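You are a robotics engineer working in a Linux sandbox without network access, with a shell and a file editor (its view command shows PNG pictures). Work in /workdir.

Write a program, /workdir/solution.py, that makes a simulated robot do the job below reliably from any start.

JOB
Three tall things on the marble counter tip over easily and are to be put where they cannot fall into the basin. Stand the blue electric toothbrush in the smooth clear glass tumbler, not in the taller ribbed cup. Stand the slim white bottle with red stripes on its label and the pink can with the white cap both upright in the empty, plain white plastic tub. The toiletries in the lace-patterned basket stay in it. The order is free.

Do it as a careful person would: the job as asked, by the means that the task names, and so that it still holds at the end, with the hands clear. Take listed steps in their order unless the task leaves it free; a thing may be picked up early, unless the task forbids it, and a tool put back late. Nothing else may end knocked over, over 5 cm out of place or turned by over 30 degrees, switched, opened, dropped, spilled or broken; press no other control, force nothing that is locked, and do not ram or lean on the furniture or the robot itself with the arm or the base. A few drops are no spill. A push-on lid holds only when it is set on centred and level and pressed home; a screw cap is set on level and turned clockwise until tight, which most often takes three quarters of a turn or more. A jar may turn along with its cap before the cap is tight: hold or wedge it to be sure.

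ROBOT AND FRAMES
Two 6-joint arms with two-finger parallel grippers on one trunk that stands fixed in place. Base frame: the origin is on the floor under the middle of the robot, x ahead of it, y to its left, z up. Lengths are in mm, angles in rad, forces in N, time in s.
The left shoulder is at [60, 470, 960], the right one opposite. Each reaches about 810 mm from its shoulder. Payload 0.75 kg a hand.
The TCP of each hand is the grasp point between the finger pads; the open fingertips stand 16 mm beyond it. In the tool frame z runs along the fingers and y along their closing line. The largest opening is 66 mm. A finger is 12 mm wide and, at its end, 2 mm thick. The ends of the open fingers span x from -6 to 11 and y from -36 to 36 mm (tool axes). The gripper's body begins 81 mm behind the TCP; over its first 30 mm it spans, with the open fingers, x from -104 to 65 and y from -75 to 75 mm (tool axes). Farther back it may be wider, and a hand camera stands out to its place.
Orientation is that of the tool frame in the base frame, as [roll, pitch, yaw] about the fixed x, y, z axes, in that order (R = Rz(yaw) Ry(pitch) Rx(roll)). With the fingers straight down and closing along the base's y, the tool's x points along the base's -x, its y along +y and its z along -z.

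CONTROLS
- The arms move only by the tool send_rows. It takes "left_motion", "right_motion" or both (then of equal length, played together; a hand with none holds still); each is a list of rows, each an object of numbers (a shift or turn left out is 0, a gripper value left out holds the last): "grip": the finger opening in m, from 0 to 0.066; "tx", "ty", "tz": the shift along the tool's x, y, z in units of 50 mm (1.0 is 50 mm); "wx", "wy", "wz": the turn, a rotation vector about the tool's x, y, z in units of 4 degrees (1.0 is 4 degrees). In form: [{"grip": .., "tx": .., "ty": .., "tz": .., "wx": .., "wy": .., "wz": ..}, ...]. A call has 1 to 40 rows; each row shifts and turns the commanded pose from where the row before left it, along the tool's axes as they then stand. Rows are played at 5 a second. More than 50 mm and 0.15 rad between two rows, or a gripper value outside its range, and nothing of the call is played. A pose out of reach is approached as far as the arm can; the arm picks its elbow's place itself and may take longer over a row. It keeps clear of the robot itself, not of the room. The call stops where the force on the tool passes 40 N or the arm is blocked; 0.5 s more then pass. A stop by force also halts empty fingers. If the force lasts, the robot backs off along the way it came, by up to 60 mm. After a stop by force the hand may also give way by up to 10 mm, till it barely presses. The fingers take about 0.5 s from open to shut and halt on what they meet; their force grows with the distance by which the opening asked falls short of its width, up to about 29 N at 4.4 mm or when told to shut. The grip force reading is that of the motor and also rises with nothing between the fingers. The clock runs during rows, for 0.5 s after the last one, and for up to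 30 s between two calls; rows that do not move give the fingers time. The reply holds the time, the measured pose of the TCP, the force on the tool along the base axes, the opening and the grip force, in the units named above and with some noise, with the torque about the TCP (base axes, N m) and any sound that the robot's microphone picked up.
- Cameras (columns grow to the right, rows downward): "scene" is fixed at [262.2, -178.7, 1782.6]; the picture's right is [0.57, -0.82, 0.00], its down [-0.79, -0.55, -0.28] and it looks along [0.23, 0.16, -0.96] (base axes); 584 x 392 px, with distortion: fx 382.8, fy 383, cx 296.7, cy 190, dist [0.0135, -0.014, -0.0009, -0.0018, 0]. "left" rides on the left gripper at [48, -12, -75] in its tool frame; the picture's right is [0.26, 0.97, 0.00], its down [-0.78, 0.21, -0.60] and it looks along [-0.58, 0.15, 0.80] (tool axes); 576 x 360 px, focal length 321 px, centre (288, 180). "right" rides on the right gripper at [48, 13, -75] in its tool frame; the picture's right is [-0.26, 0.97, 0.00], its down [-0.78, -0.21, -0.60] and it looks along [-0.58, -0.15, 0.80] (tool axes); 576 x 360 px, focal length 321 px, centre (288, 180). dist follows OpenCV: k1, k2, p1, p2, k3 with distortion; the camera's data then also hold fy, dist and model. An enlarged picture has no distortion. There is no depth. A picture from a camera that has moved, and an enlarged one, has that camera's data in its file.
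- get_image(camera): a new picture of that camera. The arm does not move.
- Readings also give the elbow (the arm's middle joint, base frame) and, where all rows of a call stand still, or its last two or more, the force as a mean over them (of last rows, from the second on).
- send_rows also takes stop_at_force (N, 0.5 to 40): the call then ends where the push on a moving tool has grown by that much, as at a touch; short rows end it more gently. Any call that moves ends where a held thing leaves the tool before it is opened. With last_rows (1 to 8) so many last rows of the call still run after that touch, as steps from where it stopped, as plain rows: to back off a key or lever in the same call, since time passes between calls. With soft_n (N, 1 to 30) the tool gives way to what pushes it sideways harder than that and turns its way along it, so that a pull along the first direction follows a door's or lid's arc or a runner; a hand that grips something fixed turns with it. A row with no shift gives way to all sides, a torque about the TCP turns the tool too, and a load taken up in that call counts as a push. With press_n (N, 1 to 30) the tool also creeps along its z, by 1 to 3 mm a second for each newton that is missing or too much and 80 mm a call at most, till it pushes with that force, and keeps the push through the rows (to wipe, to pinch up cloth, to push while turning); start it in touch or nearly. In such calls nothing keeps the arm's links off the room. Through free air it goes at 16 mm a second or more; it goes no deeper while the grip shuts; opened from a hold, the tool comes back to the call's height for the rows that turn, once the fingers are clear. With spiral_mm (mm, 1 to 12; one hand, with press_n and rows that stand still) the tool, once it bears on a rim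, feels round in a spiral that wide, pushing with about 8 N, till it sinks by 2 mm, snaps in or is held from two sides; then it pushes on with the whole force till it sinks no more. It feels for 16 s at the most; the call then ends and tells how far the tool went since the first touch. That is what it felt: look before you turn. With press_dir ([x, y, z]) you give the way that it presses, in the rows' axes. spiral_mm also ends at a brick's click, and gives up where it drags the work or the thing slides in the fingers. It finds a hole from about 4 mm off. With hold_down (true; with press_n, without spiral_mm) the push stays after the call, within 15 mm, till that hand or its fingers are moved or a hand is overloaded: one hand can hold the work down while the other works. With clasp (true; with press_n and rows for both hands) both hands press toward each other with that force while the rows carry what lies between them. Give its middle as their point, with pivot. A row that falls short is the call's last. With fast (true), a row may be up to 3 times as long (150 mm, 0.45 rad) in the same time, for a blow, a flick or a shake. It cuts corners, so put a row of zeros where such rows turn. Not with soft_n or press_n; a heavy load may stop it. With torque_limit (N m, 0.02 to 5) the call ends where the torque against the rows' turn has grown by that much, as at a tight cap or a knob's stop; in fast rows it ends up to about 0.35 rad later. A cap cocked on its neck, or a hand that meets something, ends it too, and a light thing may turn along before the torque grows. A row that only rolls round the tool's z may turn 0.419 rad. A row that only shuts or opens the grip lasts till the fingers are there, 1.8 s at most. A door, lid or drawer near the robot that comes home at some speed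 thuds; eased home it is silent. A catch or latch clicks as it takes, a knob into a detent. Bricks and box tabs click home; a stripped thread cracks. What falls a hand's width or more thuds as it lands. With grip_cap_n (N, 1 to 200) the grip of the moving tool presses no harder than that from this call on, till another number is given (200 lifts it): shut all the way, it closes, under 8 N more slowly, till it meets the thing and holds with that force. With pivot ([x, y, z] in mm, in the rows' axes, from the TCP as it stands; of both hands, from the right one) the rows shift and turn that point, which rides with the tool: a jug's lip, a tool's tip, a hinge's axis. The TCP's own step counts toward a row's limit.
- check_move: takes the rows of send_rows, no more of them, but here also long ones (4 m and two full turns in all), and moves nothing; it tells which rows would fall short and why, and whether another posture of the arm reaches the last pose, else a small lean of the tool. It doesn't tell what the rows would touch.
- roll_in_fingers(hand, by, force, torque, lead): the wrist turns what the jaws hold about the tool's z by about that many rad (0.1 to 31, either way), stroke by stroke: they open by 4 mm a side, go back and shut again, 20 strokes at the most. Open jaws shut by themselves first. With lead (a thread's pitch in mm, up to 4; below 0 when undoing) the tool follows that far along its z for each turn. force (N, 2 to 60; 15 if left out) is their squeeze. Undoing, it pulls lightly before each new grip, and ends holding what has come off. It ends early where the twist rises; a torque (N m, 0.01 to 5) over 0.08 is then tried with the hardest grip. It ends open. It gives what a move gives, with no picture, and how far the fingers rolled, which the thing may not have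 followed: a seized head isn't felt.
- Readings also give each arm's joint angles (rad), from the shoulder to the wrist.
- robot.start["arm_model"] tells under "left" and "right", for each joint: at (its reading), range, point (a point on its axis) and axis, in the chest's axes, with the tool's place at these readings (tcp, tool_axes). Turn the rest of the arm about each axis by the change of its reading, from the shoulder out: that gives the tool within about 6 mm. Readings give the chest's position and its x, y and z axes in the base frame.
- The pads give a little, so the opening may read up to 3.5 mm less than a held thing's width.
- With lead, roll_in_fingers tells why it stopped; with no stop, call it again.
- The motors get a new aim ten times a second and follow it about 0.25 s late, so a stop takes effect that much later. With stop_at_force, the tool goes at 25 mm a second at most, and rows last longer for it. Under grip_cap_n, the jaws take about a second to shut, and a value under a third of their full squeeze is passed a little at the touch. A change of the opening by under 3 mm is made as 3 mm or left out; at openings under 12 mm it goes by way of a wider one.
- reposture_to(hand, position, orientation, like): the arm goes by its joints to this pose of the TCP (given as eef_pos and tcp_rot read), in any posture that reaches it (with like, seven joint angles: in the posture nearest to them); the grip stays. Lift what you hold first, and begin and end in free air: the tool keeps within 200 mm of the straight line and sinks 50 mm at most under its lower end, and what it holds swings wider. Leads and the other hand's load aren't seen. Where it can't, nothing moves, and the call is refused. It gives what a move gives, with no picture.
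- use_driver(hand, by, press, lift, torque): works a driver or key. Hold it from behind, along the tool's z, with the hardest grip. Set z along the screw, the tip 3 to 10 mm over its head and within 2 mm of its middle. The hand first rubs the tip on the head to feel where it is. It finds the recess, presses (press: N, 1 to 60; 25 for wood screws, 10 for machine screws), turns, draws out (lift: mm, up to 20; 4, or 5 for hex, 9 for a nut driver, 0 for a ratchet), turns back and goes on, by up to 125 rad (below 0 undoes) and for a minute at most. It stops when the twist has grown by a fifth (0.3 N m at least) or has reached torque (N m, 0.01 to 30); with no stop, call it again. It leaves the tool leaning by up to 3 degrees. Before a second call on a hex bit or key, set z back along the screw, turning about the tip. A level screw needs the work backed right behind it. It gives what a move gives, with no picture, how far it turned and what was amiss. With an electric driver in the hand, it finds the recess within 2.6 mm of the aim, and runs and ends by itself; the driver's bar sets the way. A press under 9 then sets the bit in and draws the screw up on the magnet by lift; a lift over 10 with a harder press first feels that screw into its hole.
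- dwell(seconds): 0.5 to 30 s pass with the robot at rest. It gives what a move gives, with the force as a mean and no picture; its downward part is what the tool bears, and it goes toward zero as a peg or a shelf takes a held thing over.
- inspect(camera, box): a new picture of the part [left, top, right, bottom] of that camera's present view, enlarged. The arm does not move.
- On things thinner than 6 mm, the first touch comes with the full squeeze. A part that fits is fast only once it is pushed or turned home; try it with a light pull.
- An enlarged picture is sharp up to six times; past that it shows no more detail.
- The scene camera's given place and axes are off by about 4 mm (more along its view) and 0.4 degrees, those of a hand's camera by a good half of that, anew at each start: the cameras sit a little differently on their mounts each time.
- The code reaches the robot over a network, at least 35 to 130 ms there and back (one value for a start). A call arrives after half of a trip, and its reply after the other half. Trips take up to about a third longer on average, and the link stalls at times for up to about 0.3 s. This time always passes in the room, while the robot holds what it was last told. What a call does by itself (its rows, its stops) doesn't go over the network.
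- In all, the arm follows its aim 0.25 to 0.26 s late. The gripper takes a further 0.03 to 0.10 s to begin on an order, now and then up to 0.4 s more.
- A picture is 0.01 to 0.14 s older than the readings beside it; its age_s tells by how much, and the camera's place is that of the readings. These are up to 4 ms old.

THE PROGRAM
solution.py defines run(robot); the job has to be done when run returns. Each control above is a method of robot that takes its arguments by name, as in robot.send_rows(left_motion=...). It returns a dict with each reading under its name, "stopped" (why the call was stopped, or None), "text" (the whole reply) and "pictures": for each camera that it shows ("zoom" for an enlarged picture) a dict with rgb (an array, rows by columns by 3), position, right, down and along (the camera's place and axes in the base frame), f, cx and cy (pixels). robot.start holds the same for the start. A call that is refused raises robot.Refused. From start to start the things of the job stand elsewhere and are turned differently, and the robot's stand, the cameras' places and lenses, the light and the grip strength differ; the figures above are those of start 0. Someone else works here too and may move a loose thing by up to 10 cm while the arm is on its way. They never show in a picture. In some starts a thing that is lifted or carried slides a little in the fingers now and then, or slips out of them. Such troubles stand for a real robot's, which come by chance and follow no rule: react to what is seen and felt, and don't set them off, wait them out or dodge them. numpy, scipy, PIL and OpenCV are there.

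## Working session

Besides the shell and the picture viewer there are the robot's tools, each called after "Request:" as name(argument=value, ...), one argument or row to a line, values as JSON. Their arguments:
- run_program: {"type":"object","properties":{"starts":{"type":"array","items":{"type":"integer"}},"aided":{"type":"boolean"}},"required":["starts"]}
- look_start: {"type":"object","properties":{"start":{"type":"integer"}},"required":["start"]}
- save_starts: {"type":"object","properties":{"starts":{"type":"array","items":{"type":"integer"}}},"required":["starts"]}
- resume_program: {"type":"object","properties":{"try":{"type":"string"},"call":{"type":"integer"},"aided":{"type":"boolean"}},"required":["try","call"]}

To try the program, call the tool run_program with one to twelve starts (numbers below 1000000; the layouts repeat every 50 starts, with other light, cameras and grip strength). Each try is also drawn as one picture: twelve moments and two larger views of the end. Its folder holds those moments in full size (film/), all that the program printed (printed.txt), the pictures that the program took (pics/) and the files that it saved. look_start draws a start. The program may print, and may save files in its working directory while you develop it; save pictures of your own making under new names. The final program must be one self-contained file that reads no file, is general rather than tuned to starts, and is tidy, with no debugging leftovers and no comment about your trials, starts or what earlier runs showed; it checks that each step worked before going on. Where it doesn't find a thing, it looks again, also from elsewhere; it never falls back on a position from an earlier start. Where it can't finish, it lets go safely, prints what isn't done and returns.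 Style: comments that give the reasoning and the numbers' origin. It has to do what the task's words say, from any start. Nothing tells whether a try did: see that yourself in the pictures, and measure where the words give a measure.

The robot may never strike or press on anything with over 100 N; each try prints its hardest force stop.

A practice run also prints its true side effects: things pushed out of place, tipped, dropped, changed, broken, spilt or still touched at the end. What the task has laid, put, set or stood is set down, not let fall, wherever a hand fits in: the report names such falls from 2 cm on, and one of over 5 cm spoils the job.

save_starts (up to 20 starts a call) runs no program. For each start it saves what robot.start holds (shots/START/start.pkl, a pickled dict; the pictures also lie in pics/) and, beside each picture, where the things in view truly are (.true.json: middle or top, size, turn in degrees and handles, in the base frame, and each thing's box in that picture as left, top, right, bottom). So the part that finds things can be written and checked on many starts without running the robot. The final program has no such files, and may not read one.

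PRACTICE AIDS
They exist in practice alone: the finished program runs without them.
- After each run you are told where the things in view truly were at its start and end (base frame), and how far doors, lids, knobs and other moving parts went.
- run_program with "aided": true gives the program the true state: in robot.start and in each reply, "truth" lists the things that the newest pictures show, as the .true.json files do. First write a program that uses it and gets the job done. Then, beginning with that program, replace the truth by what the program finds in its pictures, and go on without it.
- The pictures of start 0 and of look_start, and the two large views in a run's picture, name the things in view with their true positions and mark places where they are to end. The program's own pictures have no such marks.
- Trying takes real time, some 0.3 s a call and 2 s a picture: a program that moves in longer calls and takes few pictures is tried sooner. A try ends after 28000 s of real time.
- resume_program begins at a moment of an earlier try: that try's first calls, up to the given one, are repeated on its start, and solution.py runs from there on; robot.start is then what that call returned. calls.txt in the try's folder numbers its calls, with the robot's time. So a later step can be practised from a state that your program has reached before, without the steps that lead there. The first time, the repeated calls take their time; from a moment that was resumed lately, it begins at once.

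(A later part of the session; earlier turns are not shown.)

Request:
run_program(
  starts=[0,1,2,5,7,12,14,17],
  aided=true,
)

```text
start 0: the program ran to its end; ended at 269 s after 140 calls; force stops 0; side effects: mousse tipped; mousse was dropped, not set down; picture: runs/014_start0/film.png
truly, at the start (base frame, mm): electric toothbrush middle [409.0, -196.0, 1002.0], turned 86.0 degrees; tooth glass top [593.0, -194.0, 907.0], turned 0.0 degrees; colour developer bottle middle [572.0, 104.0, 966.0], turned 161.0 degrees; white plastic tub top [436.0, -54.0, 899.0], turned -110.0 degrees; hair mousse can middle [630.0, -105.0, 985.0], turned 41.0 degrees; electric toothbrush head middle [421.0, -197.0, 1103.0], turned to -0.0 degrees (shut 0.0, open 360.0); white plastic tub middle [436.0, -54.0, 934.0], turned -110.0 degrees; tooth glass middle [593.0, -194.0, 941.0], turned 0.0 degrees; hair gel tube middle [712.0, 64.0, 1015.0], turned -135.0 degrees; deodorant stick middle [714.0, 143.0, 985.0], turned -110.0 degrees
truly, at the end (base frame, mm): electric toothbrush middle [590.0, -197.0, 1014.0], turned 79.0 degrees; tooth glass top [593.0, -196.0, 907.0], turned -1.0 degrees; colour developer bottle middle [469.0, -50.0, 970.0], turned 132.0 degrees; white plastic tub top [435.0, -54.0, 899.0], turned -110.0 degrees; hair mousse can middle [559.0, -96.0, 918.0], turned 139.0 degrees; white plastic tub middle [435.0, -54.0, 934.0], turned -110.0 degrees
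truly, parts that move: electric toothbrush head turns from 0 (shut) to 360 (open) degrees: -0 at the start, -0 to -0 on the way, 0 at the end; electric toothbrush button slides from 0 (shut) to 4 (open) mm: -0 at the start, -0 to -0 on the way, -0 at the end; basin hot tap turns from 0 (shut) to 180 (open) degrees: 0 at the start, 0 to 0 on the way, 0 at the end; basin plug slides from 0 (shut) to 8 (open) mm: 8 at the start, 8 to 8 on the way, 8 at the end; basin plug rod slides from 0 (shut) to 20 (open) mm: -0 at the start, -0 to -0 on the way, -0 at the end
cpu 153 76:DROP can | 79:the can slipped out; looking again | 140:Not done: the can is not seen standing in the tub.

start 1: the program ran to its end; ended at 367 s after 234 calls; force stops 1, the hardest at 40 N; side effects: none; picture: runs/014_start1/film.png
truly, at the start (base frame, mm): electric toothbrush middle [427.0, -193.0, 1002.0], turned -39.0 degrees; tooth glass top [554.0, -197.0, 907.0], turned -71.0 degrees; colour developer bottle middle [537.0, 179.0, 966.0], turned -51.0 degrees; white plastic tub top [475.0, -22.0, 899.0], turned -72.0 degrees; hair mousse can middle [680.0, -154.0, 985.0], turned 167.0 degrees; white plastic tub middle [475.0, -22.0, 934.0], turned -72.0 degrees; electric toothbrush head middle [419.0, -203.0, 1103.0], turned to -0.0 degrees (shut 0.0, open 360.0); electric toothbrush button middle [415.0, -208.0, 985.0], slid to -0.0 (shut 0.0, open 4.0); tooth glass middle [554.0, -197.0, 941.0], turned -71.0 degrees; hair gel tube middle [712.0, 64.0, 1015.0], turned -135.0 degrees
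truly, at the end (base frame, mm): electric toothbrush middle [556.0, -198.0, 1014.0], turned -44.0 degrees; colour developer bottle middle [502.0, -1.0, 970.0], turned -74.0 degrees; white plastic tub top [475.0, -22.0, 899.0], turned -72.0 degrees; hair mousse can middle [448.0, -45.0, 989.0], turned 171.0 degrees; electric toothbrush head middle [547.0, -207.0, 1115.0], turned to 1.0 degrees (shut 0.0, open 360.0); electric toothbrush button middle [542.0, -212.0, 997.0], slid to -0.0 (shut 0.0, open 4.0); white plastic tub middle [475.0, -22.0, 934.0], turned -72.0 degrees
truly, parts that move: electric toothbrush head turns from 0 (shut) to 360 (open) degrees: -0 at the start, -0 to 1 on the way, 1 at the end; electric toothbrush button slides from 0 (shut) to 4 (open) mm: -0 at the start, -0 to -0 on the way, -0 at the end; basin hot tap turns from 0 (shut) to 180 (open) degrees: 0 at the start, 0 to 0 on the way, 0 at the end; basin plug rod slides from 0 (shut) to 20 (open) mm: -0 at the start, -0 to -0 on the way, -0 at the end; basin plug slides from 0 (shut) to 8 (open) mm: 8 at the start, 8 to 8 on the way, 8 at the end
cpu 110 125:heard: thud | 126:DROP brush | 129:the brush slipped out; looking again | 184:the right arm was stopped: stopped in row 3 (right hand): the force on the tool passed its limit at 40 N (the readings are from after the stop); the commanded pose is now the measured one; looking again

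start 2: the program ran to its end; ended at 607 s after 189 calls; force stops 0; side effects: developer tipped; developer on the floor; developer was dropped, not set down; picture: runs/014_start2/film.png
truly, at the start (base frame, mm): electric toothbrush middle [484.0, -145.0, 1002.0], turned 158.0 degrees; tooth glass top [596.0, -186.0, 907.0], turned 178.0 degrees; colour developer bottle middle [522.0, 149.0, 966.0], turned -61.0 degrees; white plastic tub top [443.0, -32.0, 899.0], turned -175.0 degrees; hair mousse can middle [617.0, 90.0, 985.0], turned -42.0 degrees; white plastic tub middle [443.0, -32.0, 934.0], turned -175.0 degrees; electric toothbrush head middle [488.0, -134.0, 1103.0], turned to -0.0 degrees (shut 0.0, open 360.0); hair gel tube middle [712.0, 64.0, 1015.0], turned -135.0 degrees
truly, at the end (base frame, mm): electric toothbrush middle [592.0, -184.0, 1014.0], turned 144.0 degrees; tooth glass top [596.0, -186.0, 907.0], turned 178.0 degrees; hair mousse can middle [432.0, -67.0, 989.0], turned -59.0 degrees; white plastic tub middle [440.0, -34.0, 934.0], turned -177.0 degrees
truly, parts that move: electric toothbrush head turns from 0 (shut) to 360 (open) degrees: -0 at the start, -0 to -0 on the way, -0 at the end; electric toothbrush button slides from 0 (shut) to 4 (open) mm: -0 at the start, -0 to -0 on the way, -0 at the end
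cpu 405 73:heard: thud, thud, thud, thud | 74:DROP bottle | 77:the bottle slipped out; looking again | 98:the bottle is not before the fingers; looking again | 189:Not done: the bottle is not seen standing in the tub.

start 5: the program ran to its end; ended at 472 s after 159 calls; force stops 0; side effects: developer tipped; developer on the floor; developer was dropped, not set down; picture: runs/014_start5/film.png
truly, at the start (base frame, mm): electric toothbrush middle [495.0, -209.0, 1002.0], turned -50.0 degrees; tooth glass top [587.0, -181.0, 907.0], turned 98.0 degrees; colour developer bottle middle [575.0, 214.0, 966.0], turned 114.0 degrees; white plastic tub top [459.0, -9.0, 899.0], turned 4.0 degrees; hair mousse can middle [605.0, -53.0, 985.0], turned -25.0 degrees; white plastic tub middle [459.0, -9.0, 934.0], turned 4.0 degrees; electric toothbrush head middle [486.0, -217.0, 1103.0], turned to -0.0 degrees (shut 0.0, open 360.0); electric toothbrush button middle [480.0, -221.0, 985.0], slid to -0.0 (shut 0.0, open 4.0); hair gel tube middle [712.0, 64.0, 1015.0], turned -135.0 degrees; tooth glass middle [587.0, -181.0, 941.0], turned 98.0 degrees; deodorant stick middle [714.0, 143.0, 985.0], turned -110.0 degrees
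truly, at the end (base frame, mm): electric toothbrush middle [583.0, -182.0, 1014.0], turned -50.0 degrees; tooth glass top [587.0, -181.0, 907.0], turned 98.0 degrees; white plastic tub top [459.0, -9.0, 899.0], turned 4.0 degrees; hair mousse can middle [467.0, 18.0, 989.0], turned -10.0 degrees; white plastic tub middle [459.0, -9.0, 934.0], turned 4.0 degrees; electric toothbrush head middle [574.0, -189.0, 1115.0], turned to 0.0 degrees (shut 0.0, open 360.0)
truly, parts that move: electric toothbrush head turns from 0 (shut) to 360 (open) degrees: -0 at the start, -0 to -0 on the way, 0 at the end; electric toothbrush button slides from 0 (shut) to 4 (open) mm: -0 at the start, -0 to -0 on the way, -0 at the end; basin hot tap turns from 0 (shut) to 180 (open) degrees: 0 at the start, 0 to 0 on the way, 0 at the end; basin plug rod slides from 0 (shut) to 20 (open) mm: -0 at the start, -0 to -0 on the way, -0 at the end
cpu 293 27:heard: thud | 28:heard: thud, thud | 28:DROP bottle | 31:the bottle slipped out; looking again | 159:Not done: the bottle is not seen standing in the tub.

start 7: the program ran to its end; ended at 448 s after 256 calls; force stops 0; side effects: none; picture: runs/014_start7/film.png
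truly, at the start (base frame, mm): electric toothbrush middle [470.0, -155.0, 1002.0], turned -79.0 degrees; tooth glass top [585.0, -153.0, 907.0], turned 45.0 degrees; colour developer bottle middle [603.0, 102.0, 966.0], turned -165.0 degrees; white plastic tub top [440.0, 22.0, 899.0], turned 93.0 degrees; hair mousse can middle [573.0, 2.0, 985.0], turned 162.0 degrees; white plastic tub middle [440.0, 22.0, 934.0], turned 93.0 degrees; electric toothbrush head middle [458.0, -157.0, 1103.0], turned to -0.0 degrees (shut 0.0, open 360.0); electric toothbrush button middle [451.0, -159.0, 985.0], slid to -0.0 (shut 0.0, open 4.0); hair colour box middle [635.0, -995.0, 972.0], turned -172.0 degrees
truly, at the end (base frame, mm): electric toothbrush middle [583.0, -160.0, 1014.0], turned -74.0 degrees; tooth glass top [585.0, -153.0, 907.0], turned 45.0 degrees; colour developer bottle middle [406.0, 38.0, 970.0], turned -119.0 degrees; white plastic tub top [440.0, 22.0, 899.0], turned 93.0 degrees; hair mousse can middle [473.0, 12.0, 989.0], turned 162.0 degrees; white plastic tub middle [440.0, 22.0, 934.0], turned 93.0 degrees; electric toothbrush head middle [571.0, -163.0, 1115.0], turned to 0.0 degrees (shut 0.0, open 360.0); electric toothbrush button middle [564.0, -165.0, 997.0], slid to -0.0 (shut 0.0, open 4.0)
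truly, parts that move: electric toothbrush head turns from 0 (shut) to 360 (open) degrees: -0 at the start, -0 to -0 on the way, 0 at the end; electric toothbrush button slides from 0 (shut) to 4 (open) mm: -0 at the start, -0 to -0 on the way, -0 at the end; basin hot tap turns from 0 (shut) to 180 (open) degrees: 0 at the start, 0 to 0 on the way, 0 at the end; basin plug slides from 0 (shut) to 8 (open) mm: 8 at the start, 8 to 8 on the way, 8 at the end; basin plug rod slides from 0 (shut) to 20 (open) mm: -0 at the start, -0 to -0 on the way, -0 at the end
cpu 156 115:heard: thud | 116:DROP bottle | 119:the bottle slipped out; looking again

start 12: the program ran to its end; ended at 1597 s after 497 calls; force stops 0; side effects: developer tipped; developer on the floor; developer was dropped, not set down; picture: runs/014_start12/film.png
truly, at the start (base frame, mm): electric toothbrush middle [479.0, -229.0, 1002.0], turned -114.0 degrees; colour developer bottle middle [488.0, 136.0, 966.0], turned -11.0 degrees; white plastic tub top [441.0, -115.0, 899.0], turned -101.0 degrees; hair mousse can middle [586.0, -63.0, 985.0], turned 95.0 degrees; electric toothbrush head middle [468.0, -224.0, 1103.0], turned to -0.0 degrees (shut 0.0, open 360.0); electric toothbrush button middle [461.0, -221.0, 985.0], slid to -0.0 (shut 0.0, open 4.0); white plastic tub middle [441.0, -115.0, 934.0], turned -101.0 degrees; tooth glass middle [594.0, -240.0, 941.0], turned 136.0 degrees; hair gel tube middle [712.0, 14.0, 1015.0], turned -135.0 degrees; deodorant stick middle [714.0, 93.0, 985.0], turned -110.0 degrees
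truly, at the end (base frame, mm): electric toothbrush middle [590.0, -238.0, 1014.0], turned -121.0 degrees; white plastic tub top [434.0, -116.0, 899.0], turned -98.0 degrees; hair mousse can middle [465.0, -131.0, 989.0], turned 90.0 degrees; white plastic tub middle [434.0, -116.0, 934.0], turned -98.0 degrees; electric toothbrush head middle [580.0, -232.0, 1115.0], turned to 0.0 degrees (shut 0.0, open 360.0)
truly, parts that move: electric toothbrush head turns from 0 (shut) to 360 (open) degrees: -0 at the start, -0 to -0 on the way, 0 at the end; electric toothbrush button slides from 0 (shut) to 4 (open) mm: -0 at the start, -0 to -0 on the way, -0 at the end; basin hot tap turns from 0 (shut) to 180 (open) degrees: 0 at the start, 0 to 0 on the way, 0 at the end; basin plug slides from 0 (shut) to 8 (open) mm: 8 at the start, 8 to 8 on the way, 8 at the end; basin plug rod slides from 0 (shut) to 20 (open) mm: -0 at the start, -0 to -0 on the way, -0 at the end
cpu 1146 121:heard: thud, thud, thud | 122:DROP bottle | 125:the bottle slipped out; looking again | 159:the hand does not get to its place; looking again | 188:the fingers did not close on the bottle; looking again | 217:the fingers did not close on the bottle; looking again | 248:the fingers did not close on the bottle; looking again | 279:the fingers did not close on the bottle; looking again | 313:the hand does not get to its place; looking again | 344:the fingers did not close on the bottle; looking again | 373:the fingers did not close on the bottle; looking again | 406:the fingers did not close on the bottle; looking again | 437:the fingers did not close on the bottle; looking again | 456:the bottle is not before the fingers; looking again | 497:Not done: the bottle is not seen standing in the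 tub.

start 14: the program ran to its end; ended at 411 s after 252 calls; force stops 0; side effects: none; picture: runs/014_start14/film.png
truly, at the start (base frame, mm): electric toothbrush middle [385.0, -126.0, 1002.0], turned -84.0 degrees; tooth glass top [510.0, -161.0, 907.0], turned -113.0 degrees; colour developer bottle middle [504.0, 118.0, 966.0], turned 37.0 degrees; white plastic tub top [500.0, -20.0, 899.0], turned 180.0 degrees; hair mousse can middle [613.0, -53.0, 985.0], turned 169.0 degrees; electric toothbrush head middle [373.0, -127.0, 1103.0], turned to -0.0 degrees (shut 0.0, open 360.0); electric toothbrush button middle [366.0, -128.0, 985.0], slid to -0.0 (shut 0.0, open 4.0); tooth glass middle [510.0, -161.0, 941.0], turned -113.0 degrees; white plastic tub middle [500.0, -20.0, 934.0], turned 180.0 degrees
truly, at the end (base frame, mm): electric toothbrush middle [503.0, -164.0, 1014.0], turned -99.0 degrees; tooth glass top [510.0, -161.0, 907.0], turned -113.0 degrees; colour developer bottle middle [484.0, 10.0, 970.0], turned 22.0 degrees; white plastic tub top [499.0, -20.0, 899.0], turned 180.0 degrees; hair mousse can middle [514.0, -42.0, 989.0], turned 36.0 degrees; electric toothbrush head middle [491.0, -162.0, 1115.0], turned to -0.0 degrees (shut 0.0, open 360.0); electric toothbrush button middle [484.0, -161.0, 997.0], slid to -0.0 (shut 0.0, open 4.0); tooth glass middle [510.0, -161.0, 941.0], turned -113.0 degrees
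truly, parts that move: electric toothbrush head turns from 0 (shut) to 360 (open) degrees: -0 at the start, -0 to -0 on the way, -0 at the end; electric toothbrush button slides from 0 (shut) to 4 (open) mm: -0 at the start, -0 to -0 on the way, -0 at the end; basin hot tap turns from 0 (shut) to 180 (open) degrees: 0 at the start, 0 to 0 on the way, 0 at the end; basin plug rod slides from 0 (shut) to 20 (open) mm: -0 at the start, -0 to -0 on the way, -0 at the end; basin plug slides from 0 (shut) to 8 (open) mm: 8 at the start, 8 to 8 on the way, 8 at the end; basin cold tap turns from 0 (shut) to 180 (open) degrees: 0 at the start, 0 to 0 on the way, 0 at the end
cpu 132 74:DROP can | 77:the can slipped out; looking again | 203:the brush slid in the fingers; looking again

start 17: the program ran to its end; ended at 274 s after 175 calls; force stops 0; side effects: none; picture: runs/014_start17/film.png
truly, at the start (base frame, mm): electric toothbrush middle [438.0, -202.0, 1002.0], turned -41.0 degrees; tooth glass top [536.0, -188.0, 907.0], turned -88.0 degrees; colour developer bottle middle [598.0, 136.0, 966.0], turned 37.0 degrees; white plastic tub top [452.0, -39.0, 899.0], turned 58.0 degrees; hair mousse can middle [613.0, -27.0, 985.0], turned -78.0 degrees; white plastic tub middle [452.0, -39.0, 934.0], turned 58.0 degrees; electric toothbrush head middle [430.0, -211.0, 1103.0], turned to -0.0 degrees (shut 0.0, open 360.0); tooth glass middle [536.0, -188.0, 941.0], turned -88.0 degrees; hair gel tube middle [712.0, 64.0, 1015.0], turned -135.0 degrees
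truly, at the end (base frame, mm): electric toothbrush middle [533.0, -189.0, 1014.0], turned -44.0 degrees; tooth glass top [536.0, -188.0, 907.0], turned -88.0 degrees; colour developer bottle middle [423.0, -32.0, 970.0], turned 14.0 degrees; white plastic tub top [452.0, -39.0, 899.0], turned 58.0 degrees; hair mousse can middle [487.0, -43.0, 989.0], turned -84.0 degrees; electric toothbrush head middle [525.0, -198.0, 1115.0], turned to 0.0 degrees (shut 0.0, open 360.0); white plastic tub middle [452.0, -39.0, 934.0], turned 58.0 degrees; electric toothbrush button middle [520.0, -203.0, 997.0], slid to -0.0 (shut 0.0, open 4.0); door thumb turn middle [-267.0, -358.0, 1007.0], turned to -0.0 degrees (shut 0.0, open 90.0)
truly, parts that move: electric toothbrush head turns from 0 (shut) to 360 (open) degrees: -0 at the start, -0 to -0 on the way, 0 at the end; door thumb turn turns from 0 (shut) to 90 (open) degrees: -0 at the start, -0 to -0 on the way, -0 at the end; electric toothbrush button slides from 0 (shut) to 4 (open) mm: -0 at the start, -0 to -0 on the way, -0 at the end; basin hot tap turns from 0 (shut) to 180 (open) degrees: 0 at the start, 0 to 0 on the way, 0 at the end; basin plug slides from 0 (shut) to 8 (open) mm: 8 at the start, 8 to 8 on the way, 8 at the end; basin plug rod slides from 0 (shut) to 20 (open) mm: -0 at the start, -0 to -0 on the way, -0 at the end
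cpu 93 119:heard: thud | 120:DROP bottle | 123:the bottle slipped out; looking again
```

```bash
cd /workdir; for s in 1 7 14 17 0; do echo "=== $s"; awk '/PRINT DROP/{f=1} f' runs/014_start$s/trace.txt | grep -E "^(JOB|PRINT|TROUBLE|found|sight|hold|   STOP)|shut|open|carried" | cut -c1-250 | head -28; done
```

```text
=== 1
PRINT DROP brush
TROUBLE the brush slipped out 0 T[508.0, -169.0, 910.0] tilt 90 z[892.0, 927.0]
  128 t196.4 open     [ 428.9 -188.  1176.2   70.4   43.4   11.1] lead[ 0.5 -1.3  7.9] w65.9 F[-7.3, -2.9, -8.1]  T[508.0, -169.0, 910.0] tilt 90 z[892.0, 927.0]
PRINT the brush slipped out; looking again
found 0 brush@[ 504.2 -189.4  895. ] ax[0. 0.] 0.42 bottle@[498.6  -2.3 899. ] ax[0. 0.] 0.45 can@[445.1 -48.1 899. ] ax[0. 0.] 0.95 brush@[ 408.3 -218.7  910. ] ax[51.2 25.7] 0.88 T[508.0, -169.0, 910.0] tilt 90 z[892.0, 927.0]
found 0 bottle@[498.6  -2.3 899. ] ax[0. 0.] 0.45 can@[445.1 -48.1 899. ] ax[0. 0.] 0.95 T[508.0, -169.0, 910.0] tilt 90 z[892.0, 927.0]
found 0 bottle@[498.6  -2.3 899. ] ax[0. 0.] 0.45 T[508.0, -169.0, 910.0] tilt 90 z[892.0, 927.0]
JOB brush right -1.35 [ 457.  -193.1  916.9   26.7  102.    -8. ] [355.4 -99.4 950.  -30.   12.    0. ] 55 brush@[ 361.4 -102.9  895. ] ax[0. 0.] T[508.0, -169.0, 910.0] tilt 90 z[892.0, 927.0]
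found 0 brush@[ 436.7 -222.   895. ] ax[0. 0.] 0.40 bottle@[498.4  -2.6 899. ] ax[0. 0.] 0.45 can@[445.  -46.3 899. ] ax[0. 0.] 0.50 T[508.0, -169.0, 910.0] tilt 90 z[892.0, 927.0]
found 0 brush@[ 436.7 -222.   895. ] ax[0. 0.] 0.40 can@[445.  -46.3 899. ] ax[0. 0.] 0.50 T[508.0, -169.0, 910.0] tilt 90 z[892.0, 927.0]
found 0 brush@[ 436.7 -222.   895. ] ax[0. 0.] 0.40 T[508.0, -169.0, 910.0] tilt 90 z[892.0, 927.0]
sight 0.56 brush@[ 408.6 -218.5  916.8] ax[51.9 24.2] [ 1.  -1.3  7.6] T[508.0, -169.0, 910.0] tilt 90 z[892.0, 927.0]
sight 0.55 brush@[ 408.4 -217.7  914.8] ax[51.8 24.5] [-0.4  1.2 -2.3] T[508.0, -169.0, 910.0] tilt 90 z[892.0, 927.0]
sight 0.55 brush@[ 409.  -217.4  914.8] ax[51.7 24.7] [ 0.6  0.5 -0.4] T[508.0, -169.0, 910.0] tilt 90 z[892.0, 927.0]
sight 0.50 brush@[ 413.6 -214.9  911.1] ax[51.7 24.8] [ 4.5  2.6 -3.7] T[508.0, -169.0, 910.0] tilt 90 z[892.0, 927.0]
sight 0.54 brush@[ 415.1 -214.2  911.2] ax[51.8 24.5] [ 1.6  0.4 -0.6] T[508.0, -169.0, 910.0] tilt 90 z[892.0, 927.0]
sight 0.48 brush@[ 413.3 -214.4  910.8] ax[51.7 24.7] [-1.9 -0.   0.1] T[508.0, -169.0, 910.0] tilt 90 z[892.0, 927.0]
  151 t237.5 shut     [ 465.3 -190.8  920.7   25.4  101.2   -8. ] lead[0.2 3.  5.8] w29.6 F[-3.0, -2.7, 4.5]  T[508.0, -169.0, 910.0] tilt 90 z[892.0, 927.0]
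hold 0.44 -1.42 [-0.1  1.3  0.4] 29.60 T[508.0, -168.0, 933.0] tilt 91 z[914.0, 951.0]
  154 t242.1 carried  [ 403.8 -158.9  983.7   23.7   87.1   -5.4] lead[-1.   0.3 22.2] w29.6 F[17.1, 15.4, 2.7] 17 9 [-1.8 -1.6  9.5 -0.3 -1.4  0.7] T[448.0, -138.0, 985.0] tilt 77 z[945.0, 1025.0]
hold 0.48 1.52 [ 0.1  1.2 -0.4] 29.60 T[448.0, -138.0, 985.0] tilt 77 z[945.0, 1025.0]
  156 t246.0 carried  [ 383.3 -163.6 1049.2   -3.    47.1   -7.1] lead[-1.3 -2.1 16.3] w29.6 F[8.3, 14.3, 1.8] 45 9 [-0.3 -1.8 -6.2  0.1  1.8  0.2] T[422.0, -166.0, 1075.0] tilt 39 z[981.0, 1170.0]
hold 0.53 -4.62 [-0.1  1.2  0.6] 29.60 T[422.0, -167.0, 1075.0] tilt 39 z[981.0, 1170.0]
  158 t249.7 carried  [ 354.4 -107.9 1049.6  -28.1   12.6   -0.2] lead[ 0.7 -0.   9.9] w29.6 F[-0.8, -13.0, 0.3] 102 7 [ 2.1  2.5 -6.  -0.1  1.2 -0.7] T[371.0, -123.0, 1090.0] tilt 6 z[981.0, 1199.0]
hold 0.49 -2.13 [-0.   1.1  0.3] 29.60 T[371.0, -123.0, 1090.0] tilt 6 z[981.0, 1199.0]
hold 0.21 -9.49 [ 0.2 -1.3 -1. ] 30.40 T[377.0, -118.0, 1002.0] tilt 0 z[895.0, 1110.0]
TROUBLE the brush does not come to rest at its place 0 T[377.0, -118.0, 1002.0] tilt 0 z[895.0, 1110.0]
   STOP stopped in row 3 (right hand): the force on the tool passed its limit at 40 N (the readings are from after the stop); the commanded pose is now the measured one
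=== 7
PRINT DROP bottle
TROUBLE the bottle slipped out 0 T[564.0, 114.0, 917.0] tilt 90 z[886.0, 948.0]
  118 t184.7 open     [ 530.9  138.  1141.6  -17.8   58.3    9.2] lead[ 0.1 -0.9 -3. ] w57.1 F[-10.0, 9.7, -6.7]  T[564.0, 114.0, 917.0] tilt 90 z[886.0, 948.0]
PRINT the bottle slipped out; looking again
found 0 brush@[ 589.4 -163.3  907. ] ax[0. 0.] 0.87 bottle@[ 536.1 -178.2  895. ] ax[0. 0.] 0.23 can@[479.6   9.  899. ] ax[0. 0.] 0.72 bottle@[517.1 155.2 917. ] ax[ 44.7 -35.8] 0.64 T[564.0, 114.0, 917.0] tilt 90 z[886.0, 948.0]
found 0 bottle@[499.2 -28.7 895. ] ax[0. 0.] 0.23 can@[479.6   9.  899. ] ax[0. 0.] 0.72 bottle@[517.1 155.2 917. ] ax[ 44.7 -35.8] 0.64 T[564.0, 114.0, 917.0] tilt 90 z[886.0, 948.0]
found 0 can@[479.5   8.9 899. ] ax[0. 0.] 0.72 T[564.0, 114.0, 917.0] tilt 90 z[886.0, 948.0]
JOB bottle left 0.04 [564.6 118.4 923.9 -38.7  66.   -8. ] [555.  158.8 922.9  90.   66.  -32. ] 60 bottle@[558.7  98.8 917. ] ax[ 0.  57.3] T[564.0, 114.0, 917.0] tilt 90 z[886.0, 948.0]
found 0 brush@[ 589.3 -163.3  907. ] ax[0. 0.] 0.87 bottle@[ 535.1 -178.4  895. ] ax[0. 0.] 0.24 can@[479.6   9.  899. ] ax[0. 0.] 0.72 T[564.0, 114.0, 917.0] tilt 90 z[886.0, 948.0]
found 0 bottle@[499.2 -28.6 895. ] ax[0. 0.] 0.23 can@[479.6   9.  899. ] ax[0. 0.] 0.72 T[564.0, 114.0, 917.0] tilt 90 z[886.0, 948.0]
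found 0 bottle@[353.5 -29.1 895. ] ax[0. 0.] 0.22 T[564.0, 114.0, 917.0] tilt 90 z[886.0, 948.0]
sight 0.24 bottle@[504.3 165.8 915.9] ax[ 44.6 -35.9] [-12.9  10.5  -2.3] T[564.0, 114.0, 917.0] tilt 90 z[886.0, 948.0]
sight 0.32 bottle@[503.5 161.4 913.8] ax[ 44.2 -36.4] [-1.2 -4.8 -2.3] T[564.0, 114.0, 917.0] tilt 90 z[886.0, 948.0]
sight 0.31 bottle@[501.6 163.2 913.8] ax[ 44.3 -36.3] [-1.9  1.9  0.9] T[564.0, 114.0, 917.0] tilt 90 z[886.0, 948.0]
sight 0.27 bottle@[501.9 160.5 914. ] ax[ 44.1 -36.5] [ 0.1 -3.  -0.5] T[564.0, 114.0, 917.0] tilt 90 z[886.0, 948.0]
sight 0.30 bottle@[502.3 160.5 914.2] ax[ 44.3 -36.4] [0.6 0.2 0.5] T[564.0, 114.0, 917.0] tilt 90 z[886.0, 948.0]
sight 0.20 bottle@[507.8 154.7 913.7] ax[ 44.1 -36.5] [ 5.3 -5.9 -1. ] T[564.0, 114.0, 917.0] tilt 90 z[886.0, 948.0]
sight 0.27 bottle@[512.4 150.5 913.9] ax[ 44.3 -36.3] [ 4.8 -3.9 -0.5] T[564.0, 114.0, 917.0] tilt 90 z[886.0, 948.0]
  143 t239.1 shut     [554.2 117.1 918.  -39.2  66.   -7.8] lead[ 1.5 -0.8 -1.5] w42.5 F[-5.7, 3.7, 1.8]  T[565.0, 114.0, 917.0] tilt 90 z[886.0, 948.0]
hold 0.26 0.19 [0.  0.1 0. ] 42.50 T[566.0, 113.0, 945.0] tilt 90 z[914.0, 975.0]
  148 t247.7 carried  [516.8 173.8 990.5   4.5  64.7  -6.6] lead[ 0.4 -0.5 22.1] w42.5 F[1.6, 0.4, -8.4] 34 0 [-1.  -0.8 -0.9  0.1  0.1 -2.1] T[527.0, 179.0, 983.0] tilt 92 z[950.0, 1016.0]
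hold 0.25 0.37 [0.  0.6 0. ] 42.50 T[527.0, 179.0, 983.0] tilt 92 z[950.0, 1016.0]
  150 t251.9 carried  [ 518.4  202.8 1019.3   50.2   59.1  -25.5] lead[ 1.6 -1.3 -0.8] w42.5 F[-13.3, 13.6, -5.9] 55 0 [  1.4  -0.7 -23.1   0.2   1.6   0.9] T[525.0, 218.0, 1008.0] tilt 88 z[975.0, 1042.0]
hold 0.26 0.23 [-0.   0.6 -0.1] 42.50 T[525.0, 218.0, 1009.0] tilt 88 z[975.0, 1042.0]
  152 t255.5 carried  [553.8 155.1 946.6  88.9  67.1 -31.7] lead[ 1.3 -1.3 -0.7] w42.5 F[-19.4, 20.0, -4.7] 113 0 [ 0.3 -0.1  0.3  0.   0.1 -0.5] T[556.0, 173.0, 934.0] tilt 94 z[898.0, 970.0]
hold 0.24 0.09 [-0.1  0.3 -0.3] 42.50 T[556.0, 173.0, 934.0] tilt 94 z[898.0, 970.0]
  164 t271.0 open     [557.9 148.  935.5  90.4  66.4 -33.4] lead[-2.3 -0.7 -8.9] w60.9 F[-6.9, 9.3, 2.7]  T[566.0, 166.0, 917.0] tilt 90 z[887.0, 946.0]
sight 0.24 bottle@[555.3  81.2 927.6] ax[ 5. 57.] [  1.9 -13.6   4.2] T[559.0, 163.0, 917.0] tilt 90 z[888.0, 946.0]
=== 14
PRINT DROP can
TROUBLE the can slipped out 0 T[622.0, -71.0, 980.0] tilt 39 z[892.0, 1067.0]
  76 t117.7 open     [ 604.8  -44.8 1075.1   66.5    5.6  -10.8] lead[-4.9 -1.5 19.6] w66.0 F[11.5, 6.3, -1.4]  T[622.0, -71.0, 980.0] tilt 38 z[892.0, 1067.0]
PRINT the can slipped out; looking again
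found 0 brush@[ 383.5 -124.1  895. ] ax[0. 0.] 0.71 bottle@[482.   10.2 899. ] ax[0. 0.] 0.43 can@[ 706.8 -139.5  895. ] ax[0. 0.] 0.44 can@[756.3 -75.2 917.7] ax[-32.4 -47.2] 0.86 T[710.0, -153.0, 917.0] tilt 90 z[890.0, 945.0]
found 0 brush@[ 383.5 -124.1  895. ] ax[0. 0.] 0.71 bottle@[482.   10.2 899. ] ax[0. 0.] 0.43 T[710.0, -153.0, 917.0] tilt 90 z[890.0, 945.0]
found 0 bottle@[482.1  10.3 899. ] ax[0. 0.] 0.43 T[710.0, -153.0, 917.0] tilt 90 z[890.0, 945.0]
JOB can right -2.56 [ 703.3 -147.6  927.3 -123.5  135.7   24. ] [ 662.1 -269.2  985.    -7.5   48.     0. ] 90 can@[ 669.  -270.1  895. ] ax[0. 0.] T[710.0, -153.0, 917.0] tilt 90 z[890.0, 945.0]
found 0 brush@[ 383.6 -124.   895. ] ax[0. 0.] 0.69 bottle@[482.   10.3 899. ] ax[0. 0.] 0.43 can@[ 706.9 -139.4  895. ] ax[0. 0.] 0.40 T[710.0, -153.0, 917.0] tilt 90 z[890.0, 945.0]
found 0 bottle@[482.2  10.4 899. ] ax[0. 0.] 0.43 can@[ 706.9 -139.4  895. ] ax[0. 0.] 0.40 T[710.0, -153.0, 917.0] tilt 90 z[890.0, 945.0]
found 0 can@[ 706.9 -139.4  895. ] ax[0. 0.] 0.40 T[710.0, -153.0, 917.0] tilt 90 z[890.0, 945.0]
sight 0.51 can@[753.7 -66.7 915.7] ax[-30.3 -48.6] [ 0.7  6.3 -1.8] T[710.0, -153.0, 917.0] tilt 90 z[890.0, 945.0]
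sight 0.49 can@[754.4 -64.7 913.1] ax[-30.2 -48.6] [ 0.8  1.9 -2.7] T[710.0, -153.0, 917.0] tilt 90 z[890.0, 945.0]
sight 0.48 can@[754.  -63.6 911.6] ax[-30.3 -48.6] [-0.5  1.3 -0.9] T[710.0, -153.0, 917.0] tilt 90 z[890.0, 945.0]
sight 0.64 can@[754.4 -62.9 911.1] ax[-30.4 -48.5] [ 0.3  0.8 -0.1] T[710.0, -153.0, 917.0] tilt 90 z[890.0, 945.0]
  95 t163.3 shut     [ 708.3 -138.4  922.7 -120.8  135.1   24.2] lead[-0.7 -0.9  1.2] w45.1 F[8.5, 3.8, 6.1]  T[714.0, -154.0, 918.0] tilt 90 z[891.0, 944.0]
hold 0.58 -0.49 [-1.1  0.7  1.1] 45.10 T[707.0, -156.0, 938.0] tilt 91 z[911.0, 966.0]
  99 t170.3 carried  [ 619.9 -223.2 1035.1 -101.3  116.8   29.9] lead[-4.  -3.1 24.9] w44.5 F[26.0, 10.4, 2.7] 22 10 [ -6.8  -2.9 -15.6   1.3  -2.8  -0. ] T[626.0, -237.0, 1030.0] tilt 77 z[981.0, 1078.0]
hold 0.59 -0.51 [-1.8  0.4  1.8] 44.50 T[625.0, -237.0, 1029.0] tilt 77 z[981.0, 1078.0]
  101 t173.7 carried  [ 591.  -277.8 1049.   -66.7   87.5   31.1] lead[-3.6 -2.3 21. ] w44.5 F[23.5, 9.4, 3.5] 29 13 [-0.4  0.4 -4.2  1.1 -2.1 -0.4] T[598.0, -291.0, 1045.0] tilt 54 z[967.0, 1123.0]
hold 0.50 -1.21 [-1.1  0.1  1. ] 44.50 T[598.0, -291.0, 1045.0] tilt 54 z[967.0, 1123.0]
  103 t177.3 carried  [ 600.3 -293.1 1067.   -28.7   60.8   19.8] lead[ 1.2  3.1 19.3] w44.5 F[-7.5, -3.1, -8.2] 58 14 [ 4.   4.7 -1.7  0.8 -1.8 -0.8] T[611.0, -304.0, 1065.0] tilt 29 z[971.0, 1159.0]
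hold 0.51 -0.96 [-0.4 -0.1  0.4] 44.50 T[611.0, -304.0, 1065.0] tilt 29 z[971.0, 1159.0]
  105 t180.8 carried  [ 653.7 -267.  1047.    -6.5   44.3    2.4] lead[ 0.6  2.  -1.5] w44.5 F[4.3, 2.3, 6.3] 112 15 [ -0.8  -1.3 -20.5  -1.3   1.9  -2.2] T[666.0, -277.0, 1047.0] tilt 6 z[954.0, 1139.0]
hold 0.51 -0.81 [-0.9  0.4  0.8] 44.50 T[666.0, -277.0, 1047.0] tilt 6 z[954.0, 1139.0]
  119 t198.6 open     [ 651.  -266.   984.8   -7.6   47.2    0.2] lead[ 0.5 -0.  -1. ] w63.6 F[-0.4, 1.4, 4.8]  T[662.0, -272.0, 985.0] tilt 0 z[895.0, 1075.0]
sight 0.52 can@[ 665.  -267.7  899.8] ax[-2.3  3.7] [3.8 5.  2.3] T[662.0, -272.0, 985.0] tilt 0 z[895.0, 1075.0]
found 0 brush@[ 383.5 -124.1  895. ] ax[0. 0.] 0.70 bottle@[482.   10.2 899. ] ax[0. 0.] 0.43 can@[ 656.3 -268.6  895. ] ax[0. 0.] 0.97 can@[ 600.1 -245.3  904.3] ax[21.6 -9. ] 0.46 T[662.0, -272.0, 985.0] tilt 0 z[895.0, 1075.0]
=== 17
PRINT DROP bottle
TROUBLE the bottle slipped out 0 T[539.0, 91.0, 966.0] tilt 0 z[895.0, 1037.0]
  122 t180.4 open     [ 566.1  136.6 1116.     4.7   39.6  -20.4] lead[-3.3  1.5 17.9] w57.0 F[8.2, -7.7, -0.6]  T[539.0, 91.0, 966.0] tilt 0 z[895.0, 1037.0]
PRINT the bottle slipped out; looking again
found 0 brush@[ 537.6 -189.6  907. ] ax[0. 0.] 0.83 bottle@[542.1  91.3 895. ] ax[0. 0.] 0.52 can@[491.7 -43.5 899. ] ax[0. 0.] 0.89 bottle@[549.4  55.8 916.9] ax[-12.9  55.6] 0.29 T[539.0, 91.0, 966.0] tilt 0 z[895.0, 1037.0]
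found 0 bottle@[542.1  91.3 895. ] ax[0. 0.] 0.52 can@[491.7 -43.5 899. ] ax[0. 0.] 0.89 bottle@[549.4  55.8 916.9] ax[-12.9  55.6] 0.29 T[539.0, 91.0, 966.0] tilt 0 z[895.0, 1037.0]
found 0 bottle@[542.1  91.3 895. ] ax[0. 0.] 0.52 bottle@[549.4  55.8 916.9] ax[-12.9  55.6] 0.29 T[539.0, 91.0, 966.0] tilt 0 z[895.0, 1037.0]
JOB bottle left 0.04 [ 542.1   91.3 1022.    -7.5   36.     0. ] [ 425.8  -33.4 1026.   -22.5   36.     0. ] 127 bottle@[425.8 -33.4 899. ] ax[0. 0.] T[539.0, 91.0, 966.0] tilt 0 z[895.0, 1037.0]
found 0 brush@[ 537.6 -189.7  907. ] ax[0. 0.] 0.83 bottle@[541.9  91.6 895. ] ax[0. 0.] 0.58 can@[491.6 -43.5 899. ] ax[0. 0.] 0.92 T[539.0, 91.0, 966.0] tilt 0 z[895.0, 1037.0]
found 0 bottle@[541.9  91.6 895. ] ax[0. 0.] 0.57 can@[491.6 -43.5 899. ] ax[0. 0.] 0.92 T[539.0, 91.0, 966.0] tilt 0 z[895.0, 1037.0]
found 0 bottle@[541.9  91.6 895. ] ax[0. 0.] 0.57 T[539.0, 91.0, 966.0] tilt 0 z[895.0, 1037.0]
sight 0.18 bottle@[541.8 100.9 885.2] ax[1.3 3. ] [  2.6  16.2 -10. ] T[539.0, 91.0, 966.0] tilt 0 z[895.0, 1037.0]
sight 0.23 bottle@[541.7  97.9 889.2] ax[2.5 4.1] [ 2.6 -0.4  3.8] T[539.0, 91.0, 966.0] tilt 0 z[895.0, 1037.0]
sight 0.28 bottle@[540.   96.8 891. ] ax[3.4 4.5] [ 0.3 -0.4  1.6] T[539.0, 91.0, 966.0] tilt 0 z[895.0, 1037.0]
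sight 0.18 bottle@[540.7  96.  891.6] ax[2.9 4.2] [-0.5 -1.3  0.7] T[539.0, 91.0, 966.0] tilt 0 z[895.0, 1037.0]
  141 t232.6 shut     [ 547.6  105.4 1017.4   -7.6   35.7   -4.9] lead[ 3.4 -0.6 -3.7] w22.9 F[-9.0, 9.2, 0.3]  T[539.0, 91.0, 966.0] tilt 0 z[895.0, 1037.0]
hold 0.12 0.64 [-0.4  0.7  0.6] 22.90 T[541.0, 91.0, 997.0] tilt 0 z[926.0, 1068.0]
  146 t240.0 carried  [ 477.6   96.3 1149.6  -13.9   36.    -4.6] lead[-3.8  1.9 22.2] w22.6 F[1.5, -1.6, -9.3] 35 2 [-1.9  0.6 -0.1 -0.  -0.2 -0.3] T[470.0, 87.0, 1099.0] tilt 1 z[1027.0, 1170.0]
hold 0.19 0.77 [ 0.  -0.9 -0. ] 22.60 T[470.0, 87.0, 1099.0] tilt 1 z[1027.0, 1170.0]
  149 t244.1 carried  [ 425.2  -15.9 1140.9  -23.2   34.1   -5.7] lead[ 4.  -2.4 -0.9] w22.6 F[-10.7, 18.9, -8.2] 119 0 [  8.1  -4.6 -23.2   0.7   2.    1.1] T[417.0, -27.0, 1089.0] tilt 2 z[1017.0, 1162.0]
hold 0.21 0.88 [-0.4 -0.5  0.7] 22.60 T[417.0, -27.0, 1089.0] tilt 2 z[1017.0, 1162.0]
  152 t247.4 carried  [ 432.6  -21.1 1119.7  -22.7   35.9   -4.6] lead[ 4.3 -1.7 -2.8] w22.6 F[-10.5, 19.7, -10.2] 119 0 [ 0.7  0.6 -1.9  0.2  0.1  0. ] T[423.0, -30.0, 1068.0] tilt 1 z[996.0, 1139.0]
hold 0.22 0.84 [-0.3 -0.6  0.5] 22.60 T[424.0, -31.0, 1068.0] tilt 1 z[996.0, 1139.0]
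  168 t266.9 open     [ 434.6  -19.  1021.   -22.4   35.8   -4.5] lead[ 1.7 -1.1 -7.2] w57.4 F[-5.4, 11.0, -0.6]  T[423.0, -32.0, 970.0] tilt 0 z[899.0, 1041.0]
sight 0.29 bottle@[424.8 -22.7 892.9] ax[3.9 3.6] [-1.   5.6 -3.2] T[423.0, -32.0, 970.0] tilt 0 z[899.0, 1041.0]
found 0 brush@[ 537.6 -189.6  907. ] ax[0. 0.] 0.83 bottle@[426.7 -32.3 899. ] ax[0. 0.] 0.56 can@[491.4 -43.8 899. ] ax[0. 0.] 0.95 T[423.0, -32.0, 970.0] tilt 0 z[899.0, 1041.0]
found 0 bottle@[426.7 -32.3 899. ] ax[0. 0.] 0.56 can@[491.4 -43.8 899. ] ax[0. 0.] 0.95 T[423.0, -32.0, 970.0] tilt 0 z[899.0, 1041.0]
found 0 bottle@[426.7 -32.3 899. ] ax[0. 0.] 0.56 T[423.0, -32.0, 970.0] tilt 0 z[899.0, 1041.0]
=== 0
PRINT DROP can
TROUBLE the can slipped out 0 T[559.0, -96.0, 918.0] tilt 90 z[888.0, 948.0]
  78 t116.5 open     [ 611.  -104.1 1095.2   37.9   24.8    9.4] lead[-3.9 -3.1 21.3] w65.9 F[15.1, 8.8, 0.2]  T[559.0, -96.0, 918.0] tilt 90 z[888.0, 948.0]
PRINT the can slipped out; looking again
found 0 brush@[ 410.9 -196.4  895. ] ax[0. 0.] 0.82 bottle@[470.2 -50.7 899. ] ax[0. 0.] 0.51 can@[553.1 -93.2 895. ] ax[0. 0.] 0.44 can@[619.3 -29.6 917.7] ax[-38.3 -42.6] 0.76 T[559.0, -96.0, 918.0] tilt 90 z[888.0, 948.0]
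found 0 bottle@[470.2 -50.7 899. ] ax[0. 0.] 0.51 can@[553.1 -93.2 895. ] ax[0. 0.] 0.44 can@[619.3 -29.6 917.7] ax[-38.3 -42.6] 0.76 T[559.0, -96.0, 918.0] tilt 90 z[888.0, 948.0]
found 0 bottle@[470.2 -50.7 899. ] ax[0. 0.] 0.51 T[559.0, -96.0, 918.0] tilt 90 z[888.0, 948.0]
JOB brush right 0.01 [ 413.9 -196.  1055.     7.5   30.     0. ] [ 595.4 -196.5 1067.     0.    30.     0. ] 160 brush@[ 592.4 -196.5  907. ] ax[0. 0.] T[409.0, -196.0, 1002.0] tilt 0 z[895.0, 1110.0]
found 0 brush@[ 410.9 -196.4  895. ] ax[0. 0.] 0.85 bottle@[470.2 -50.7 899. ] ax[0. 0.] 0.51 can@[553.  -93.5 895. ] ax[0. 0.] 0.43 T[409.0, -196.0, 1002.0] tilt 0 z[895.0, 1110.0]
found 0 bottle@[470.2 -50.7 899. ] ax[0. 0.] 0.51 can@[553.  -93.5 895. ] ax[0. 0.] 0.43 T[409.0, -196.0, 1002.0] tilt 0 z[895.0, 1110.0]
found 0 can@[553.  -93.5 895. ] ax[0. 0.] 0.43 T[409.0, -196.0, 1002.0] tilt 0 z[895.0, 1110.0]
sight 0.35 brush@[ 399.  -189.   899.7] ax[ 1.2 -1.2] [-8.6  3.9  4.6] T[409.0, -196.0, 1002.0] tilt 0 z[895.0, 1110.0]
sight 0.36 brush@[ 399.5 -189.8  898.5] ax[ 1.5 -1. ] [ 1.5 -0.1 -1.2] T[409.0, -196.0, 1002.0] tilt 0 z[895.0, 1110.0]
sight 0.39 brush@[ 405.7 -190.1  898. ] ax[-0.8 -1. ] [-0.3 -0.3 -0.5] T[409.0, -196.0, 1002.0] tilt 0 z[895.0, 1110.0]
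sight 0.40 brush@[ 404.  -189.8  897.1] ax[ 0.4 -1.1] [ 1.5  0.2 -0.9] T[409.0, -196.0, 1002.0] tilt 0 z[895.0, 1110.0]
  97 t165.4 shut     [ 407.  -191.8 1060.4    7.9   29.5    0.7] lead[ 2.6  1.5 -1.8] w9.9 F[-6.0, -7.8, 0.4]  T[409.0, -197.0, 1003.0] tilt 1 z[895.0, 1110.0]
hold 0.27 0.84 [-0.5 -0.8  0.9] 9.90 T[409.0, -198.0, 1030.0] tilt 0 z[923.0, 1138.0]
  101 t171.7 carried  [ 458.2 -219.5 1238.9   -3.6   28.5    1.9] lead[ 1.3  1.3 -0.7] w9.9 F[-9.4, -9.8, -12.6] 29 3 [  1.7   3.6 -16.2  -0.5   1.4  -1.5] T[460.0, -221.0, 1180.0] tilt 2 z[1072.0, 1288.0]
hold 0.34 0.73 [ 0.1 -0.6 -0.2] 9.90 T[460.0, -221.0, 1180.0] tilt 2 z[1072.0, 1288.0]
  104 t175.3 carried  [ 589.7 -192.  1174.8   -0.    29.6    1.1] lead[-0.8  0.8 -1.6] w9.9 F[2.0, 2.1, 6.5] 119 0 [-1.8 -0.5 -1.   0.   0.  -0.2] T[591.0, -195.0, 1117.0] tilt 1 z[1009.0, 1225.0]
hold 0.29 0.99 [ 0.3 -0.6 -0.5] 9.90 T[591.0, -195.0, 1117.0] tilt 1 z[1009.0, 1225.0]
  121 t195.4 open     [ 585.1 -195.1 1072.3    0.2   28.4    1.6] lead[-0.7 -1.5  6.2] w65.5 F[0.4, 0.8, -0.3]  T[590.0, -197.0, 1014.0] tilt 0 z[907.0, 1122.0]
sight 0.40 brush@[ 596.9 -191.8  910.1] ax[-2.1 -0.4] [7.  2.1 0.7] T[590.0, -197.0, 1014.0] tilt 0 z[907.0, 1122.0]
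found 0 brush@[ 590.9 -197.2  907. ] ax[0. 0.] 0.94 bottle@[470.2 -50.7 899. ] ax[0. 0.] 0.51 can@[553.2 -93.2 895. ] ax[0. 0.] 0.44 can@[619.2 -30.  917.7] ax[-38.4 -42.4] 0.77 T[590.0, -197.0, 1014.0] tilt 0 z[907.0, 1122.0]
found 0 bottle@[470.2 -50.7 899. ] ax[0. 0.] 0.51 can@[553.2 -93.2 895. ] ax[0. 0.] 0.44 can@[619.2 -30.  917.7] ax[-38.4 -42.4] 0.77 T[590.0, -197.0, 1014.0] tilt 0 z[907.0, 1122.0]
found 0 bottle@[470.2 -50.7 899. ] ax[0. 0.] 0.51 T[590.0, -197.0, 1014.0] tilt 0 z[907.0, 1122.0]
found 0 brush@[ 590.7 -197.3  907. ] ax[0. 0.] 0.95 bottle@[470.2 -50.7 899. ] ax[0. 0.] 0.51 can@[553.  -93.3 895. ] ax[0. 0.] 0.43 can@[619.3 -29.8 917.7] ax[-38.4 -42.5] 0.78 T[590.0, -197.0, 1014.0] tilt 0 z[907.0, 1122.0]
found 0 bottle@[470.2 -50.7 899. ] ax[0. 0.] 0.51 can@[553.  -93.3 895. ] ax[0. 0.] 0.43 can@[619.3 -29.9 917.7] ax[-38.4 -42.4] 0.78 T[590.0, -197.0, 1014.0] tilt 0 z[907.0, 1122.0]
```

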